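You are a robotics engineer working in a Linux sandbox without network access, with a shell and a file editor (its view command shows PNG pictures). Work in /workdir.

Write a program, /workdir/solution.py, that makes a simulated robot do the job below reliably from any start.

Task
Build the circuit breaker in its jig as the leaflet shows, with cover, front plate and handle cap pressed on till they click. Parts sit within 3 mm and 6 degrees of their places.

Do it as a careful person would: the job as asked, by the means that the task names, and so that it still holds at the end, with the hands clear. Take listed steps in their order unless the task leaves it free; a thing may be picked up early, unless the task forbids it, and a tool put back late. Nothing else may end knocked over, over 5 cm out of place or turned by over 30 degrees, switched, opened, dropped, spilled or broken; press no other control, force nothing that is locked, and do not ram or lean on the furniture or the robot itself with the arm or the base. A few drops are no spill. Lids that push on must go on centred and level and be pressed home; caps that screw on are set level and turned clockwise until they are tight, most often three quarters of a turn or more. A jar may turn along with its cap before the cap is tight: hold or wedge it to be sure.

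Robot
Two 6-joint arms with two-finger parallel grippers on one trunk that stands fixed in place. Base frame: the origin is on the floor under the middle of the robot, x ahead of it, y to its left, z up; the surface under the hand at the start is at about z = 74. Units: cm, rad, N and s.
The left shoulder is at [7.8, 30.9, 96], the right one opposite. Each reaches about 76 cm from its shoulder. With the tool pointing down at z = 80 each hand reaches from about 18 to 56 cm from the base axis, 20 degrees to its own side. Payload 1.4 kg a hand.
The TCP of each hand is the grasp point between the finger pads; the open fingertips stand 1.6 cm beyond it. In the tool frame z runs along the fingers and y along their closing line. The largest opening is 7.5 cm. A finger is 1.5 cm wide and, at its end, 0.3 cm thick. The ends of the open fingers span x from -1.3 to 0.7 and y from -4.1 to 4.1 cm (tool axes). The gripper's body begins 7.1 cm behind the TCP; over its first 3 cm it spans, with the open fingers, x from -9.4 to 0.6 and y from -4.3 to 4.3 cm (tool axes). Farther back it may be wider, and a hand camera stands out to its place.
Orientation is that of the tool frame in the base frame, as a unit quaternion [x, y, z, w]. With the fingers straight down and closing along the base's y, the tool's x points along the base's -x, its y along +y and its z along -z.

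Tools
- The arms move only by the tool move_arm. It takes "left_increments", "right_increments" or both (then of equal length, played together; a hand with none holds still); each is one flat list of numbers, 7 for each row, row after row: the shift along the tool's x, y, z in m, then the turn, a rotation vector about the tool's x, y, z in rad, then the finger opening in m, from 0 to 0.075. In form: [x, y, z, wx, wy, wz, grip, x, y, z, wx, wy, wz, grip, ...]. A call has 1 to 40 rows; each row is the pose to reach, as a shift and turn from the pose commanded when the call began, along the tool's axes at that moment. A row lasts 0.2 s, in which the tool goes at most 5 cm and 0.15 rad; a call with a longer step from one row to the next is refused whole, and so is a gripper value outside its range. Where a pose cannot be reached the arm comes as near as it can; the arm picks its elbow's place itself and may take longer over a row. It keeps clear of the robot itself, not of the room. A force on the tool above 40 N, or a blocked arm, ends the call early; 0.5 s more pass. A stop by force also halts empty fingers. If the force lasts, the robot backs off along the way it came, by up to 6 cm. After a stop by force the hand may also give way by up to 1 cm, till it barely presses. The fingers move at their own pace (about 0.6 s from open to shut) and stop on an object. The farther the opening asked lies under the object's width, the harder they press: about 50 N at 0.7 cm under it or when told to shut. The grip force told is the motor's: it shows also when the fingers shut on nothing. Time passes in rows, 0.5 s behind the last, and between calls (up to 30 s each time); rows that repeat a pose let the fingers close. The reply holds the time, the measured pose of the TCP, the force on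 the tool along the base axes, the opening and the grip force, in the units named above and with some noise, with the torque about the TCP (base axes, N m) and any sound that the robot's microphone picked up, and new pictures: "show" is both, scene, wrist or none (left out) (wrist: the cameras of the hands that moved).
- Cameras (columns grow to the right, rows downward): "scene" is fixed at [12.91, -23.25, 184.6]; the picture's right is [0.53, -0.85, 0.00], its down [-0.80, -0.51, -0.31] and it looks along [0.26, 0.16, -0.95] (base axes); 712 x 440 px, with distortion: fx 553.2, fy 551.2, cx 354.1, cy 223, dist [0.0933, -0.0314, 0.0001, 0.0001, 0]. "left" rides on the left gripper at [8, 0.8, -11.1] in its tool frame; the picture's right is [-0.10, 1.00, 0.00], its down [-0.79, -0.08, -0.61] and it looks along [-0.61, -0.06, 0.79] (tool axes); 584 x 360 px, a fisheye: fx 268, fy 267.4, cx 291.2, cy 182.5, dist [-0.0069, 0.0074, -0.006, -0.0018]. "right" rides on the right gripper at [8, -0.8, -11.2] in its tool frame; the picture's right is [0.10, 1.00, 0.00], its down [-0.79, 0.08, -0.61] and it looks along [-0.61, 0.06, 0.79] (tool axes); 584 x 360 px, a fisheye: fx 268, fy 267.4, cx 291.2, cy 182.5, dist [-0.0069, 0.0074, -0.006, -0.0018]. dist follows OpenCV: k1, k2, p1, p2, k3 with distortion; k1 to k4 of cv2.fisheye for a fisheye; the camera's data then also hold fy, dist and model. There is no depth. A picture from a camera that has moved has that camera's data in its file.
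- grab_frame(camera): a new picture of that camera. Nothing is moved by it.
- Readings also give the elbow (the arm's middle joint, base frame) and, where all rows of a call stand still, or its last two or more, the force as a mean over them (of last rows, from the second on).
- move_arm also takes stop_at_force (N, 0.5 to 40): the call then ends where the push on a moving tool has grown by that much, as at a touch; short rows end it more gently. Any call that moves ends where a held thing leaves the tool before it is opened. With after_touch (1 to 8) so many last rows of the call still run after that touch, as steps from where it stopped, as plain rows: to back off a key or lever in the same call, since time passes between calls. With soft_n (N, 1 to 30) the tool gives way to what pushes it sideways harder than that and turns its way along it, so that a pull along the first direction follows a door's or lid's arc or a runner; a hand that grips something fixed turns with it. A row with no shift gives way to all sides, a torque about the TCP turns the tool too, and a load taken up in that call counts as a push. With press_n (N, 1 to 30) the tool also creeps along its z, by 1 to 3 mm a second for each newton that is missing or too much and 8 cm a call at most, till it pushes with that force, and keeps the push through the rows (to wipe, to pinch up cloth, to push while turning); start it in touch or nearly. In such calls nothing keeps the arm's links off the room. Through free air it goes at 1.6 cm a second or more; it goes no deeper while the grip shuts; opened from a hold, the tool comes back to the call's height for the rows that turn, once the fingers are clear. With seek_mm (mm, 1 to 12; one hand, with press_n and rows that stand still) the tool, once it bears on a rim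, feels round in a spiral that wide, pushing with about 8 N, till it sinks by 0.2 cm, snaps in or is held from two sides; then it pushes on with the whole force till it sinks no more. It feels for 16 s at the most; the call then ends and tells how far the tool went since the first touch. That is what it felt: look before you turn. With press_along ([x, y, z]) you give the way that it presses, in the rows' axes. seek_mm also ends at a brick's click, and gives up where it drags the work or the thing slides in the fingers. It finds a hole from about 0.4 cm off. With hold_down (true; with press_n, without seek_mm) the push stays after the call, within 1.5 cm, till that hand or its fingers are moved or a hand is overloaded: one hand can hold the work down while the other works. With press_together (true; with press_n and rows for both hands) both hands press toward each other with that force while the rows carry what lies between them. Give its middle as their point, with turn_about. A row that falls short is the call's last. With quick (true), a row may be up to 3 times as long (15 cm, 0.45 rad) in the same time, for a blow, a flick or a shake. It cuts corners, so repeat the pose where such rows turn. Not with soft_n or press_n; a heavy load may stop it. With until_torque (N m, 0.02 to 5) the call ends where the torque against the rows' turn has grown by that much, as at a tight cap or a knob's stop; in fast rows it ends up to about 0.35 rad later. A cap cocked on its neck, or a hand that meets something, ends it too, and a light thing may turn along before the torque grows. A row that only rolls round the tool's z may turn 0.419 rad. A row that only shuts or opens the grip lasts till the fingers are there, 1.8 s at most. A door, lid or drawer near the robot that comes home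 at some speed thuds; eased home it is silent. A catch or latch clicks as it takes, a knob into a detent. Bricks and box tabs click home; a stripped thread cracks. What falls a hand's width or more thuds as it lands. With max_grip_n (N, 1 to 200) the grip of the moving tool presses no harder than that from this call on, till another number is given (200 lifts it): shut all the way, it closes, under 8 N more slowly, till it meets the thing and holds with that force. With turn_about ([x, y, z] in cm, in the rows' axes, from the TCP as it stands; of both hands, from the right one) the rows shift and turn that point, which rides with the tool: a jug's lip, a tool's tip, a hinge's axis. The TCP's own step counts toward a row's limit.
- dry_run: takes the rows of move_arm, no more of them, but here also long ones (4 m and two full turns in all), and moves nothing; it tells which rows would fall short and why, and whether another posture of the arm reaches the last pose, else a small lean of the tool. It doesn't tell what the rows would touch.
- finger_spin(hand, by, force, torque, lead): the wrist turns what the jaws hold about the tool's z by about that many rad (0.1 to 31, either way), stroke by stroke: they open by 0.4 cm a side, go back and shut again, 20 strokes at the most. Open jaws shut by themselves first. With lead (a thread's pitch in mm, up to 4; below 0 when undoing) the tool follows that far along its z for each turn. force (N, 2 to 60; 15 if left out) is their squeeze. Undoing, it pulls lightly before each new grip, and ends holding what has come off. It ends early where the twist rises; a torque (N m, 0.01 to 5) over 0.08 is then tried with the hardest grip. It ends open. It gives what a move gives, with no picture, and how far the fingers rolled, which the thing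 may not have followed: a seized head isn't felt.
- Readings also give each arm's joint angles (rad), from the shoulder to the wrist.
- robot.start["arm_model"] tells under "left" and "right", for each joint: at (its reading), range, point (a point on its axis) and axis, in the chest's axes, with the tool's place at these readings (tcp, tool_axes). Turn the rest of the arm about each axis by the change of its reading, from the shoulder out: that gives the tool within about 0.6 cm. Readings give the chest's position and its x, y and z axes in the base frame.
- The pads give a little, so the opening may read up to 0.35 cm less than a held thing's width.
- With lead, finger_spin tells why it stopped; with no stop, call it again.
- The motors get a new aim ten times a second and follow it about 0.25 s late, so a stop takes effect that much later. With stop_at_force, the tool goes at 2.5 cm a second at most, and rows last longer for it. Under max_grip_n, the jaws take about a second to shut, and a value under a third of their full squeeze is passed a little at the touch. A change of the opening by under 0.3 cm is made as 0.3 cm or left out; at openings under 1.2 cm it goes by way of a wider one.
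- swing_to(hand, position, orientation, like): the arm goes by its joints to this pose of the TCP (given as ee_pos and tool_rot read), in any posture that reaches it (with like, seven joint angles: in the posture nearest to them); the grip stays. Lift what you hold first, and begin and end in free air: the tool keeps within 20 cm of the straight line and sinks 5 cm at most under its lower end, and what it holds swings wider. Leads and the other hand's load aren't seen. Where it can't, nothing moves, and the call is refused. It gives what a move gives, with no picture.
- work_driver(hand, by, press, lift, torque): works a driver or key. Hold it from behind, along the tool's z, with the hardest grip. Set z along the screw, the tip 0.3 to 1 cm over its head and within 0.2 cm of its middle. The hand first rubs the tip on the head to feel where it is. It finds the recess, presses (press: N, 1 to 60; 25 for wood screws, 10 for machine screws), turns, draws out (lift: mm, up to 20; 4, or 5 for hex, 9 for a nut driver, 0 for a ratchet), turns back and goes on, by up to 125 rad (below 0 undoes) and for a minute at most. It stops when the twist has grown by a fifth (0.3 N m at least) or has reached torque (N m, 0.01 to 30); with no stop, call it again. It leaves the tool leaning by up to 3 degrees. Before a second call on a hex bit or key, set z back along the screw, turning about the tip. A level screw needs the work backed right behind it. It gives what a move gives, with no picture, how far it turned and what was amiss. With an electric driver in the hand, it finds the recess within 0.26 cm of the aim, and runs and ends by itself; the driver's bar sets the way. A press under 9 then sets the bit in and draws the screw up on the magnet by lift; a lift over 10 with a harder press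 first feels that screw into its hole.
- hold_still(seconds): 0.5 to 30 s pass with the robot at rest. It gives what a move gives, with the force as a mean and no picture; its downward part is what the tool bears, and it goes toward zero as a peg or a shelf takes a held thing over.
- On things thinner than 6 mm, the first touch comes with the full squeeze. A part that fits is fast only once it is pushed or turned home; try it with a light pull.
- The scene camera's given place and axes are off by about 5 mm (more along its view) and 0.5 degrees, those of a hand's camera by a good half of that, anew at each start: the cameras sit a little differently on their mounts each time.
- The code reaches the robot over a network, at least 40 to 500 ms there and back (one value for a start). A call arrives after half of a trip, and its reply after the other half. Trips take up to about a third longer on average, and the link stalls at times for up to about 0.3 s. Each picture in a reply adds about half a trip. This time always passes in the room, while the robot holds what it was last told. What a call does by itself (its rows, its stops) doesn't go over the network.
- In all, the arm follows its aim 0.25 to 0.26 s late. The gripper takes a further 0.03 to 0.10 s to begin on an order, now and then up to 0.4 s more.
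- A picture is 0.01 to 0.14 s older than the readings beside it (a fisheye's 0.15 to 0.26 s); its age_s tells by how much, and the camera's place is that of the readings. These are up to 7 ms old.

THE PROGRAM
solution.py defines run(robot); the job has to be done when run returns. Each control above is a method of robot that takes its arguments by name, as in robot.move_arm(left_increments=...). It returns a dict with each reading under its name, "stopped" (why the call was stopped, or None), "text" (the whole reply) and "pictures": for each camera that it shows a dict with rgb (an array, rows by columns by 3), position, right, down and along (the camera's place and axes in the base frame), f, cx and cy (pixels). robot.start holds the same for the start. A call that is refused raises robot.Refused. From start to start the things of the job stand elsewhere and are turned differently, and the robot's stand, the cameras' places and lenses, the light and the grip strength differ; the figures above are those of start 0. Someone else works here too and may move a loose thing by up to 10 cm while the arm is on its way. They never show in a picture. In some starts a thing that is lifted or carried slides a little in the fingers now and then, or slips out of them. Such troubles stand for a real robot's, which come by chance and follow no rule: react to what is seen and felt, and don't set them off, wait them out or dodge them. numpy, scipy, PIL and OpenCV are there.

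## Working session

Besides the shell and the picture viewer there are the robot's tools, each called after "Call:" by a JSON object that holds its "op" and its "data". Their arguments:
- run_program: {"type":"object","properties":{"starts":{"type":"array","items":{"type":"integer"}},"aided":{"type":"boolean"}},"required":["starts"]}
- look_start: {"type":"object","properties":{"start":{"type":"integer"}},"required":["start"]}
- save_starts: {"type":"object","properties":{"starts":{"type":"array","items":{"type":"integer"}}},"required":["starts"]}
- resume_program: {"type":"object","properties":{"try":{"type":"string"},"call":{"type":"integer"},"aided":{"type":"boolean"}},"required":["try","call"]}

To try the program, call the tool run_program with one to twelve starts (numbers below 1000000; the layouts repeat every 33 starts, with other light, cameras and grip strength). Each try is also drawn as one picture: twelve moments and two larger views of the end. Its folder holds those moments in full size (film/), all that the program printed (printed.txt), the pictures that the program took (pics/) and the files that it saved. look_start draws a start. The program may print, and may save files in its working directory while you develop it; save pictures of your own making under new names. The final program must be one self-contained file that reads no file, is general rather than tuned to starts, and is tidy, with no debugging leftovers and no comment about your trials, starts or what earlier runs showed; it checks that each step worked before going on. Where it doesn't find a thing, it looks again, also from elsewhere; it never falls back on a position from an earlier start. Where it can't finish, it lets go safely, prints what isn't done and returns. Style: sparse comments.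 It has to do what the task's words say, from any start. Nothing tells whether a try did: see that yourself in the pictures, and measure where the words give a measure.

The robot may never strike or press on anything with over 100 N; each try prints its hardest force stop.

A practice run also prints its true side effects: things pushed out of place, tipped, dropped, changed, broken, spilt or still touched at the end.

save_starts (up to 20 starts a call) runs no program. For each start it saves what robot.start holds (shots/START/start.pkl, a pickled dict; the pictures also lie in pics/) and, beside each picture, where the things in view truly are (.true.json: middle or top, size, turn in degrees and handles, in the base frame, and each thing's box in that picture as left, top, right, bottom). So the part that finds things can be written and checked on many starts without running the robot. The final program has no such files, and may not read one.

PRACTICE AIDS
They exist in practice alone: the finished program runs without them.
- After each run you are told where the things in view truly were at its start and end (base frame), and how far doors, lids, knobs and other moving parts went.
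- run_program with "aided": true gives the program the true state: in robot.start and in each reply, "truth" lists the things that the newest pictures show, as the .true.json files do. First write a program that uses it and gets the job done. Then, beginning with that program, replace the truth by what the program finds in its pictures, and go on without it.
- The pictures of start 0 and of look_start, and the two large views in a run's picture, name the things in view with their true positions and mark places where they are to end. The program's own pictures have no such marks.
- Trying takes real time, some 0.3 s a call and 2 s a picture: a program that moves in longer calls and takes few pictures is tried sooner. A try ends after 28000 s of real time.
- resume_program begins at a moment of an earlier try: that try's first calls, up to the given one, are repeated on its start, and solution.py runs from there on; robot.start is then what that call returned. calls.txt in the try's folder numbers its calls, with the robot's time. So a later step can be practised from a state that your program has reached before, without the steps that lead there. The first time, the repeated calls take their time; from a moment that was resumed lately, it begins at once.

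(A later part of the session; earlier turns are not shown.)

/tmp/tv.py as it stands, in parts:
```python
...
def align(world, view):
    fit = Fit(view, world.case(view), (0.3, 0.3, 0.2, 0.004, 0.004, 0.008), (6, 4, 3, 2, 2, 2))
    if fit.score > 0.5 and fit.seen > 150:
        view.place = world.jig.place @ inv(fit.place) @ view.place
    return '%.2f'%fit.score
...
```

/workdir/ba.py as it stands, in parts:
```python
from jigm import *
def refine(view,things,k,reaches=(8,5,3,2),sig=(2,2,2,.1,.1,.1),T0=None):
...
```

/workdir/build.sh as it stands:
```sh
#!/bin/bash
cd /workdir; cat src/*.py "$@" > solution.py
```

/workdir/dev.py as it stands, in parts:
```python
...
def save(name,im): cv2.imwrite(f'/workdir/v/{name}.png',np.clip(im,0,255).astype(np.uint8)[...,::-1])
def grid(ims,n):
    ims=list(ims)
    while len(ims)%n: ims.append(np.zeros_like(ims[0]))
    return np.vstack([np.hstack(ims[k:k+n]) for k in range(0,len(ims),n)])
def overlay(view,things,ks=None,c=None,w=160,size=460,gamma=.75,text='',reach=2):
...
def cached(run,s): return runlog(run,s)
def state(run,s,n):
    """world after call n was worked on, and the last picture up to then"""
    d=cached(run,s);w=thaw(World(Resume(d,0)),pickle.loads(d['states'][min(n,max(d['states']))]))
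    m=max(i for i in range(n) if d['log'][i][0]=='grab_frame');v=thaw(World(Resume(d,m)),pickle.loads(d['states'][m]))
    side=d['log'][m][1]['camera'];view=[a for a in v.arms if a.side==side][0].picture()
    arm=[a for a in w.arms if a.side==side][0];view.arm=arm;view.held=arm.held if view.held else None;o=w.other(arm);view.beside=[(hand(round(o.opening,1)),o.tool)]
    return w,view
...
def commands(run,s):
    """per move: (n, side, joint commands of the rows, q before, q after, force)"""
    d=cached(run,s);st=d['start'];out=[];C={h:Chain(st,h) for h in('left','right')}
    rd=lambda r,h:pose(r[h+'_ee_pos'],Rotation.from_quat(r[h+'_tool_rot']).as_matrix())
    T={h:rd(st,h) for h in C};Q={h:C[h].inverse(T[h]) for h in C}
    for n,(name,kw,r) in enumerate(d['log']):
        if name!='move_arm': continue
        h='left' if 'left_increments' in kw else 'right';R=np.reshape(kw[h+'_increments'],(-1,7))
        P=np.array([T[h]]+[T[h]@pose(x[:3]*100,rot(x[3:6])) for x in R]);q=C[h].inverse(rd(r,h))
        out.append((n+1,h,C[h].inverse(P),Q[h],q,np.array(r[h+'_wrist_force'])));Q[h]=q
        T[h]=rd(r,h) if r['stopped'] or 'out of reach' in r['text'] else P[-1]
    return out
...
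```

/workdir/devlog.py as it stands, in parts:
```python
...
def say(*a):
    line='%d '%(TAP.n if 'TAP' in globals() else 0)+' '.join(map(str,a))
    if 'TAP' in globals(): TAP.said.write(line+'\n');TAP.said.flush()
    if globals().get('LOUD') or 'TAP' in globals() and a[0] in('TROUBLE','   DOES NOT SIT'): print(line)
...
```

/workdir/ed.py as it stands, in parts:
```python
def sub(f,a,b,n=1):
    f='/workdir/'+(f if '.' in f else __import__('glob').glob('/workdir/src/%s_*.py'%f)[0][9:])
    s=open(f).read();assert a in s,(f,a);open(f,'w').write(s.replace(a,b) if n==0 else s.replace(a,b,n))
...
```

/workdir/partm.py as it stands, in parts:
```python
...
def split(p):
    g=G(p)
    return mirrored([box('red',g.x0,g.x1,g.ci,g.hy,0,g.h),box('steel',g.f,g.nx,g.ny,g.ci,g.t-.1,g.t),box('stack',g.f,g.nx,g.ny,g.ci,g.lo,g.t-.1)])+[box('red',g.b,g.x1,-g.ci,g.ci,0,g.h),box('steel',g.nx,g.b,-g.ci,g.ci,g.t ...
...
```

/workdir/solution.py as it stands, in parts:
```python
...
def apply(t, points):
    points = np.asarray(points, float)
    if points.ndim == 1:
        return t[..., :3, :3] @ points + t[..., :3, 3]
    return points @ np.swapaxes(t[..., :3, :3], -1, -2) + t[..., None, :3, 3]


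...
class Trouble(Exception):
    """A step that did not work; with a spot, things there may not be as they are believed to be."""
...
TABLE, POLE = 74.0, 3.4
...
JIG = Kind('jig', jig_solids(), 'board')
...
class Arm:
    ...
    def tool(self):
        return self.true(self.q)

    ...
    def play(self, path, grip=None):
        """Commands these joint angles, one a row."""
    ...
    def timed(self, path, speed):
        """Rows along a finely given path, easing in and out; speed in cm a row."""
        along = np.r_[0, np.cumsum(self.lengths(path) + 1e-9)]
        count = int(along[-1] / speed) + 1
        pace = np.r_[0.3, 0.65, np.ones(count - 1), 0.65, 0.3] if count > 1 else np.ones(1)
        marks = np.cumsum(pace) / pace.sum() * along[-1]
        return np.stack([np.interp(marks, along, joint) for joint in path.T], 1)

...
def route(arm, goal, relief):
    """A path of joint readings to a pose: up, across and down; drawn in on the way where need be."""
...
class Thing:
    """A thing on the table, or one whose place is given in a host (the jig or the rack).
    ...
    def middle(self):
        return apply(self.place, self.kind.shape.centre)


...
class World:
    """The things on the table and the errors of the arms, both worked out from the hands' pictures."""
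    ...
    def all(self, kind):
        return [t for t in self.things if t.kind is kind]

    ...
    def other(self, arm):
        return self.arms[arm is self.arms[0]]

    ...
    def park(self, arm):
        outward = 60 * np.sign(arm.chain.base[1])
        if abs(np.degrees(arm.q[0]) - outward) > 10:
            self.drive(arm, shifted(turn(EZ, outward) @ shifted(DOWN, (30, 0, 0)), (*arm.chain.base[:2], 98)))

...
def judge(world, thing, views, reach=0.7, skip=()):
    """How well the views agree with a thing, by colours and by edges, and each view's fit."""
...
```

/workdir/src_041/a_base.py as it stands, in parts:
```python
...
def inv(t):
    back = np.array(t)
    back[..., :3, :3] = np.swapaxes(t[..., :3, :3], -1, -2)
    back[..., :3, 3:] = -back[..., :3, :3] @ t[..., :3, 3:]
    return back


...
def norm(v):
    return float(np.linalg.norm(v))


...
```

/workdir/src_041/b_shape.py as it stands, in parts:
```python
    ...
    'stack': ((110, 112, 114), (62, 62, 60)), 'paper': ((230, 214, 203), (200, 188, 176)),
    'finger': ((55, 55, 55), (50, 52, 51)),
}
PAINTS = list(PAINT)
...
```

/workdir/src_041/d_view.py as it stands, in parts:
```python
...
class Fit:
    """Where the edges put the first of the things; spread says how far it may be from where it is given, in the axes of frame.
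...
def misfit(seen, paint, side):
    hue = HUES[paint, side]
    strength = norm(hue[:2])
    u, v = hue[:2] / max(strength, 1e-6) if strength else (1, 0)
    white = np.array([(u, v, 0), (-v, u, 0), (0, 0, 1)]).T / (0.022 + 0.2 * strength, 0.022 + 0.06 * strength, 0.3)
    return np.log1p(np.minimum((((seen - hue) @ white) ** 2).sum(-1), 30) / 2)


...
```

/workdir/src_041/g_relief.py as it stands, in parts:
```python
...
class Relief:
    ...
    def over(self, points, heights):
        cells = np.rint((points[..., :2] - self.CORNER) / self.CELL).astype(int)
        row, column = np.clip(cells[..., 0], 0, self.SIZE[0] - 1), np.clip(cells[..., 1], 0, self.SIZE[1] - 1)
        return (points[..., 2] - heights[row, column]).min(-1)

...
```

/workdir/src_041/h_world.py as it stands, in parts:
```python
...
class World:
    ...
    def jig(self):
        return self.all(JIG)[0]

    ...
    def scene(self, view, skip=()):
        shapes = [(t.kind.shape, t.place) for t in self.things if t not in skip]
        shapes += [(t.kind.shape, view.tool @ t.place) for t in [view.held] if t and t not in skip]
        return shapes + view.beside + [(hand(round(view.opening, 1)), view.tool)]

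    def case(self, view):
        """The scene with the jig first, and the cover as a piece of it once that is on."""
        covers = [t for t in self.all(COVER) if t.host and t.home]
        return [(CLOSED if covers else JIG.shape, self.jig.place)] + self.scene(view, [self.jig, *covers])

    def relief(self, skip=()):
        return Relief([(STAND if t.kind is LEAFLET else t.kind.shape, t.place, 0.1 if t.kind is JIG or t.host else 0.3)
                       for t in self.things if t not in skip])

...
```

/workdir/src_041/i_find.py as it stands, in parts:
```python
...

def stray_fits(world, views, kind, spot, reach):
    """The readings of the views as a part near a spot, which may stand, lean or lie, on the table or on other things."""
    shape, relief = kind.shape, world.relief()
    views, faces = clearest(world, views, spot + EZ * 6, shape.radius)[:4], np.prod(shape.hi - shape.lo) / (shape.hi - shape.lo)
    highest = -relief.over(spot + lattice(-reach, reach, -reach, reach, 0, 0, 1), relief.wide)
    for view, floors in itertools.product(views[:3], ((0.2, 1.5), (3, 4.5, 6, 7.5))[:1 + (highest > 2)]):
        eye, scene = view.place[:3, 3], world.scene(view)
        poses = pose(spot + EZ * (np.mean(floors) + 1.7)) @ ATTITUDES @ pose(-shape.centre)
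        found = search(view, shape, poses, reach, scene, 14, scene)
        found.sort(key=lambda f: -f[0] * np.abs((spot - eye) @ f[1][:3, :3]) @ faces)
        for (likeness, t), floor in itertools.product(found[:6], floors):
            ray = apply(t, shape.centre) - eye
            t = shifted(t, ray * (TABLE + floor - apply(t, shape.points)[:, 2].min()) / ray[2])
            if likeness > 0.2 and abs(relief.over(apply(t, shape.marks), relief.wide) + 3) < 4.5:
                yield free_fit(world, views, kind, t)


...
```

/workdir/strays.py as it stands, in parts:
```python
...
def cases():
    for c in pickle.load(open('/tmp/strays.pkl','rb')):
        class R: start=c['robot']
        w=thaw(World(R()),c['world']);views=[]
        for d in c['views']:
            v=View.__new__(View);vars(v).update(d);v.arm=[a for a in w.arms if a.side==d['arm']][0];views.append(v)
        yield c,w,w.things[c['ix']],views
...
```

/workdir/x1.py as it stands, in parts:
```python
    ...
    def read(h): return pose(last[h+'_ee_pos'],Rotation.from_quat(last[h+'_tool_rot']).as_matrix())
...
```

```bash
cd /workdir; python3 - <<'E'
from ed import *
sub('b',"""    'finger': ((55, 55, 55), (50, 52, 51)),
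""","""    'finger': ((55, 55, 55), (50, 52, 51)), 'dim copper': ((38, 13, 4), (38, 13, 4)),
""")
sub('d',"""    return np.log1p(np.minimum((((seen - hue) @ white) ** 2).sum(-1), 30) / 2)
""","""    unlike = np.log1p(np.minimum((((seen - hue) @ white) ** 2).sum(-1), 30) / 2)
    if side and PAINTS[paint] == 'copper':  # it may mirror the black case
        return np.minimum(unlike, misfit(seen, PAINTS.index('dim copper'), 1) + 0.3)
    return unlike
""")
sub('i',"""def stray_fits(world, views, kind, spot, reach):""","""def align(world, view):
    \"\"\"Moves a view so that it shows the jig just where that is believed to be.\"\"\"
    fit = Fit(view, world.case(view), (0.3, 0.3, 0.2, 0.004, 0.004, 0.008), (6, 4, 3, 2, 2, 2))
    if fit.score > 0.5 and fit.seen > 150:
        view.place = world.jig.place @ inv(fit.place) @ view.place


def stray_fits(world, views, kind, spot, reach):""")
sub('i',"""    highest = -relief.over(spot + lattice""","""    for view in views if norm(spot - world.jig.middle) < 14 else ():
        align(world, view)
    highest = -relief.over(spot + lattice""")
E
grep -n "def tone" -A8 src/b_shape.py; awk '$1>=150 && $1<=262' runs/029_start132/say.txt | cut -c1-150 | grep -v 'rehearsed\|solved\|MARK\|jig\|  at \|peck\|still' | head -40
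./py <<'E'
from strays import *
for c,w,t,views in cases():
    if c['tag']=='29/132/180':
        save('t132',grid([overlay(v,[(t.kind.shape,t.place)]+w.scene(v,[t]),[0],None,170,340) for v in views],3))
E
```

```text
121:def tone(paint, normal):
122-    up = np.clip(normal[:, 2:], 0, 1)
123-    return TONES[paint, 0] * up + TONES[paint, 1] * (1 - up)
124-
155    looked; missing []
157    sits 0.19 142
159    sits 0.15 95
161    sits 0.20 165
164    sits 0.11 140
166    sits 0.61 113
166    off [ 0.12 -1.92  0.96] [ 3.35 -1.06  2.37] misfit 344.9
180    astray splitter pack -0.42 [65.48  4.59 83.25] [ 0.05 -1.    0.02] | -0.53 [64.81  5.65 83.87] [-0.34 -0.93 -0.15] | 0.18 [49.94 -3.98 78.74] [
180 TROUBLE the splitter pack is not where it was
187    looked; missing []
198    astray splitter pack 1.54 [49.01 11.82 75.51] [0. 1. 0.] | 1.56 [49.02 11.79 75.51] [ 0. -1.  0.] | 1.45 [49.05 11.77 75.51] [ 0. -1.  0.] | 1.
198 splitter pack [33.5  33.75 74.  ] spli [32. 38.] Ly0/0>[34. 34.]=5.1
201    sight 1.03+0.90 [-0.05 -0.22  0.38] 0.2
203    grip 2.89 of 3.02
204    held 0.62 [-0.05  0.02 -0.17] [ 0.01 -0.19  0.  ] bias 0.39
208    down [-0.19 -0.02  0.11] [-0.7  0.1  9.3]
211 splitter pack [4.7 3.4 1.8] spli [33. 34.] Lx30/30d0.3=3.7
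214    sight 1.22+0.77 [-0.06  0.05  0.1 ] -1.2
216    grip 2.54 of 2.58
217    held 0.70 [-0.12  0.01 -0.02] [-0.    0.01  0.  ] bias 0.08
218    HEARD None stopped in row 6 (left hand): the held thing left the tool; the commanded pose is now the measured one
218 TROUBLE the splitter pack slipped out of the fingers
225    looked; missing []
235    astray splitter pack 1.77 [26.77 34.4  75.51] [0. 1. 0.] | 1.76 [26.78 34.41 75.51] [ 0. -1.  0.] | 1.56 [27.05 34.44 75.3 ] [ 0.11 -0.99 -0.09
235 splitter pack [4.7 3.4 1.8] spli [27. 35.] Lx50/40d0.2=5.5
238    sight 1.14+0.64 [ 0.13 -0.07  0.55] 0.2
241 TROUBLE the fingers do not get down round the splitter pack
247    looked; missing []
257    astray splitter pack 1.60 [26.73 34.55 75.51] [0. 1. 0.] | 1.56 [26.72 34.59 75.51] [ 0. -1.  0.] | 1.38 [26.75 34.56 75.51] [ 0. -1.  0.] | 1.
257 splitter pack [4.7 3.4 1.8] spli [27. 35.] Lx45/45d0.0=5.7
261    sight 1.20+0.67 [ 0.02 -0.11  0.58] 0.7
```

View /workdir/v/t132.png

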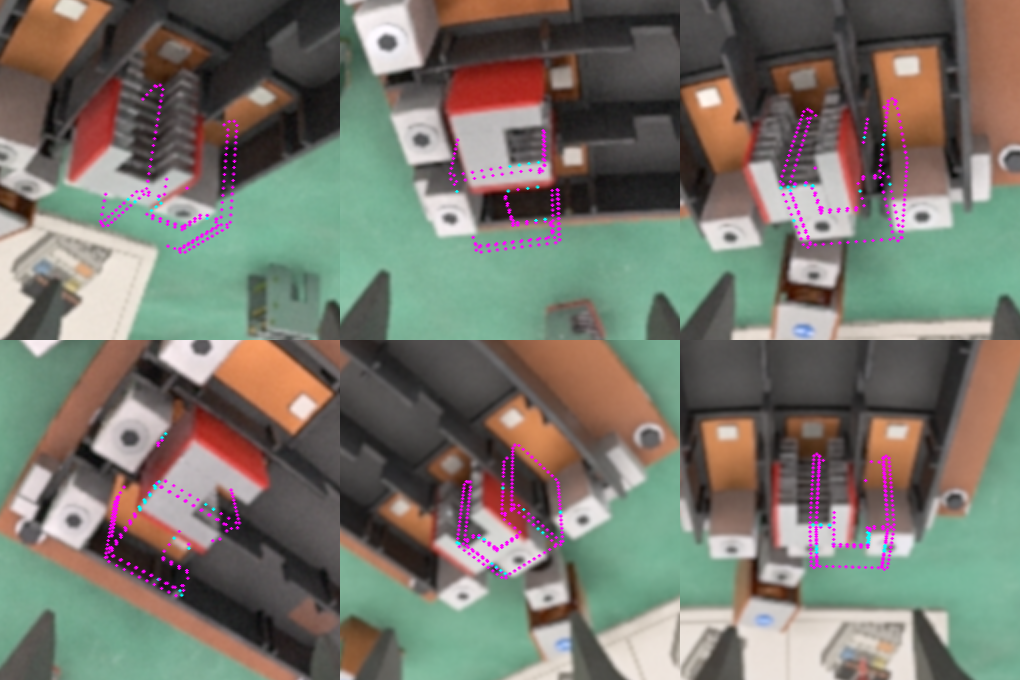

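```bash
cd /workdir; cat > /tmp/slips.py <<'E'
import dev;from dev import *
dev.LOUD=False
import re
for f in sorted(glob.glob('runs/0[34]*_*/say.txt')):
    run,s=map(int,re.findall(r'\d+',f))
    if run<39: continue
    L=open(f).read().split('\n')
    S=[(int(l.split()[0]),l[l.index('the ')+4:][:8]) for l in L if 'slipped out' in l]
    if not S: continue
    d=cached(run,s)
    for n,name in S:
        _,kw,r=d['log'][n-1];h='left' if 'left_increments' in kw else 'right'
        g=max(int(l.split()[0]) for l in L if '   grip' in l and int(l.split()[0])<=n)
        p0=np.array(d['log'][g-1][2][h+'_ee_pos']);p=np.array(r[h+'_ee_pos'])
        w,_=state(run,s,n)
        print(run,s,n,name,'calls since grip',n-g,str(r['stopped'])[11:18],'of',len(kw[h+'_increments'])//7,'moved %.0f up %.0f'%(norm((p-p0)[:2]),(p-p0)[2]),'from jig',(p-w.jig.middle)[:2].round())
E
timeout 570 ./py < /tmp/slips.py
```

```text
39 143 48 fixed co calls since grip 2 row 6 ( of 12 moved 8 up 6 from jig [-3. 11.]
39 149 218 trip uni calls since grip 2 row 5 ( of 14 moved 4 up 8 from jig [  6. -21.]
39 149 273 trip uni calls since grip 2 row 5 ( of 30 moved 2 up 8 from jig [  8. -12.]
39 149 331 trip uni calls since grip 2 row 5 ( of 17 moved 2 up 8 from jig [  5. -32.]
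39 151 80 fixed co calls since grip 2 row 5 ( of 18 moved 5 up 6 from jig [14. 35.]
39 153 112 fixed co calls since grip 2 row 5 ( of 12 moved 3 up 7 from jig [-6. 11.]
39 155 314 trip uni calls since grip 2 row 6 ( of 23 moved 2 up 8 from jig [ 12. -14.]
39 157 116 fixed co calls since grip 2 row 8 ( of 11 moved 8 up 7 from jig [10. -1.]
39 157 205 splitter calls since grip 2 row 6 ( of 21 moved 3 up 8 from jig [-13.   2.]
39 157 251 splitter calls since grip 2 row 5 ( of 30 moved 1 up 8 from jig [-3. 25.]
39 158 171 trip uni calls since grip 2 row 19  of 19 moved 45 up 6 from jig [-4. -0.]
40 158 583 phase ba calls since grip 1 row 5 ( of 18 moved 2 up 9 from jig [-0. 31.]
41 160 147 fixed co calls since grip 2 row 6 ( of 16 moved 9 up 9 from jig [ 0. 38.]
41 160 357 trip uni calls since grip 2 row 6 ( of 19 moved 3 up 8 from jig [  2. -19.]
41 160 382 trip uni calls since grip 2 row 5 ( of 24 moved 1 up 12 from jig [ -1. -22.]
41 161 253 trip uni calls since grip 2 row 6 ( of 13 moved 5 up 9 from jig [9. 7.]
41 161 379 shunt re calls since grip 2 row 10  of 27 moved 5 up 11 from jig [  2. -15.]
41 167 48 fixed co calls since grip 2 row 6 ( of 14 moved 4 up 6 from jig [4. 9.]
41 169 247 trip uni calls since grip 2 row 5 ( of 22 moved 2 up 8 from jig [  4. -14.]
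41 170 118 fixed co calls since grip 5 row 9 ( of 12 moved 29 up 4 from jig [ 8. -2.]
```

```bash
cd /workdir; cat > stress2.py <<'E'

_travel=World.travel;DROPS=[None,set(),None];SKIP=[];SEATING=[False]
_steps=open_steps
def open_steps(world): return [(k,s) for k,s in _steps(world) if not any(s is x for x in SKIP)]
_feel=feel_in
def feel_in(world,plan):
    SEATING[0]=True
    try: _feel(world,plan)
    finally: SEATING[0]=False
def _drop(world,arm,goal,*a):
    if DROPS[0] is None and world.all(JIG): DROPS[0]=np.random.default_rng(int(world.jig.middle[0]*1e6))
    rng=DROPS[0]
    if arm.held and SEATING[0] and len(_steps(world)) not in DROPS[1]:
        DROPS[1].add(len(_steps(world)));name=arm.held.kind.name
        if rng.random()<(0.15 if arm.held.kind.count>1 else 0.4):
            world.park(world.other(arm));rows=arm.timed(route(arm,goal,world.relief()),4.0)
            k=max(len(rows)-1-int(rng.integers(0,5)),3)
            arm.play(rows[:k-2]);w=arm.held.width;arm.held=None;arm.play(rows[k-2:k+1],w+2.5);say('DROPPED',name,k,len(rows),arm.tool[:3,3]-world.jig.middle)
            print('dropped',TAP.n,name)
            raise Trouble('the %s was dropped'%name,arm.tool[:3,3])
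    _travel(world,arm,goal,*a)
World.travel=_drop
_say=say
def say(*a):
    if a[0] in('TROUBLE','   DOES NOT SIT'): a=(a[0]+' '+' '.join(map(str,a[1:])),) if len(a)>1 else (a[0]+' ',)
    _say(*a)
E
sed -n '70,100p' devlog.py; ./build.sh devlog.py stress2.py; python3 -c "import ast;ast.parse(open('solution.py').read())"; timeout 300 python3 - <<'E'
from strays import *
for c,w,t,views in cases():
    if c['tag'][:2] in('41','28'):
        w.things.remove(t);f=max(stray_fits(w,views,t.kind,np.r_[t.middle[:2],TABLE],5),key=lambda f:f.score*f.seen)
        print(c['tag'],f.score,apply(f.place,t.kind.shape.centre),judge(w,Thing(t.kind,f.place),views,0.4)[0])
E
```

```text
            if k<n or what=='marks' and k==n: TAP.put(what,k,x)
            if what=='start': TAP.start=x
            if what=='marks' and k==n: frozen=x[1]
        del R;TAP.n=n
        globals()['take_stock']=lambda w:thaw(w,frozen)
    else: TAP.put('start',0,dict(robot.start))
    try: _run(TAP)
    except SystemExit: pass
    except Exception: traceback.print_exc(limit=-3,file=sys.stdout)
    print('calls',TAP.n,'pictures',TAP.pictures,'real',round(time.time()-t0),'cpu',round(time.process_time()-c0),'MB',resource.getrusage(resource.RUSAGE_SELF).ru_maxrss//1024)
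28/123/270 0.6981291009427922 [45.94 -8.24 77.86] 1.612029976650311
41/164/260 0.5862194493224363 [55.62 -0.51 78.35] 1.2327889486418373
```

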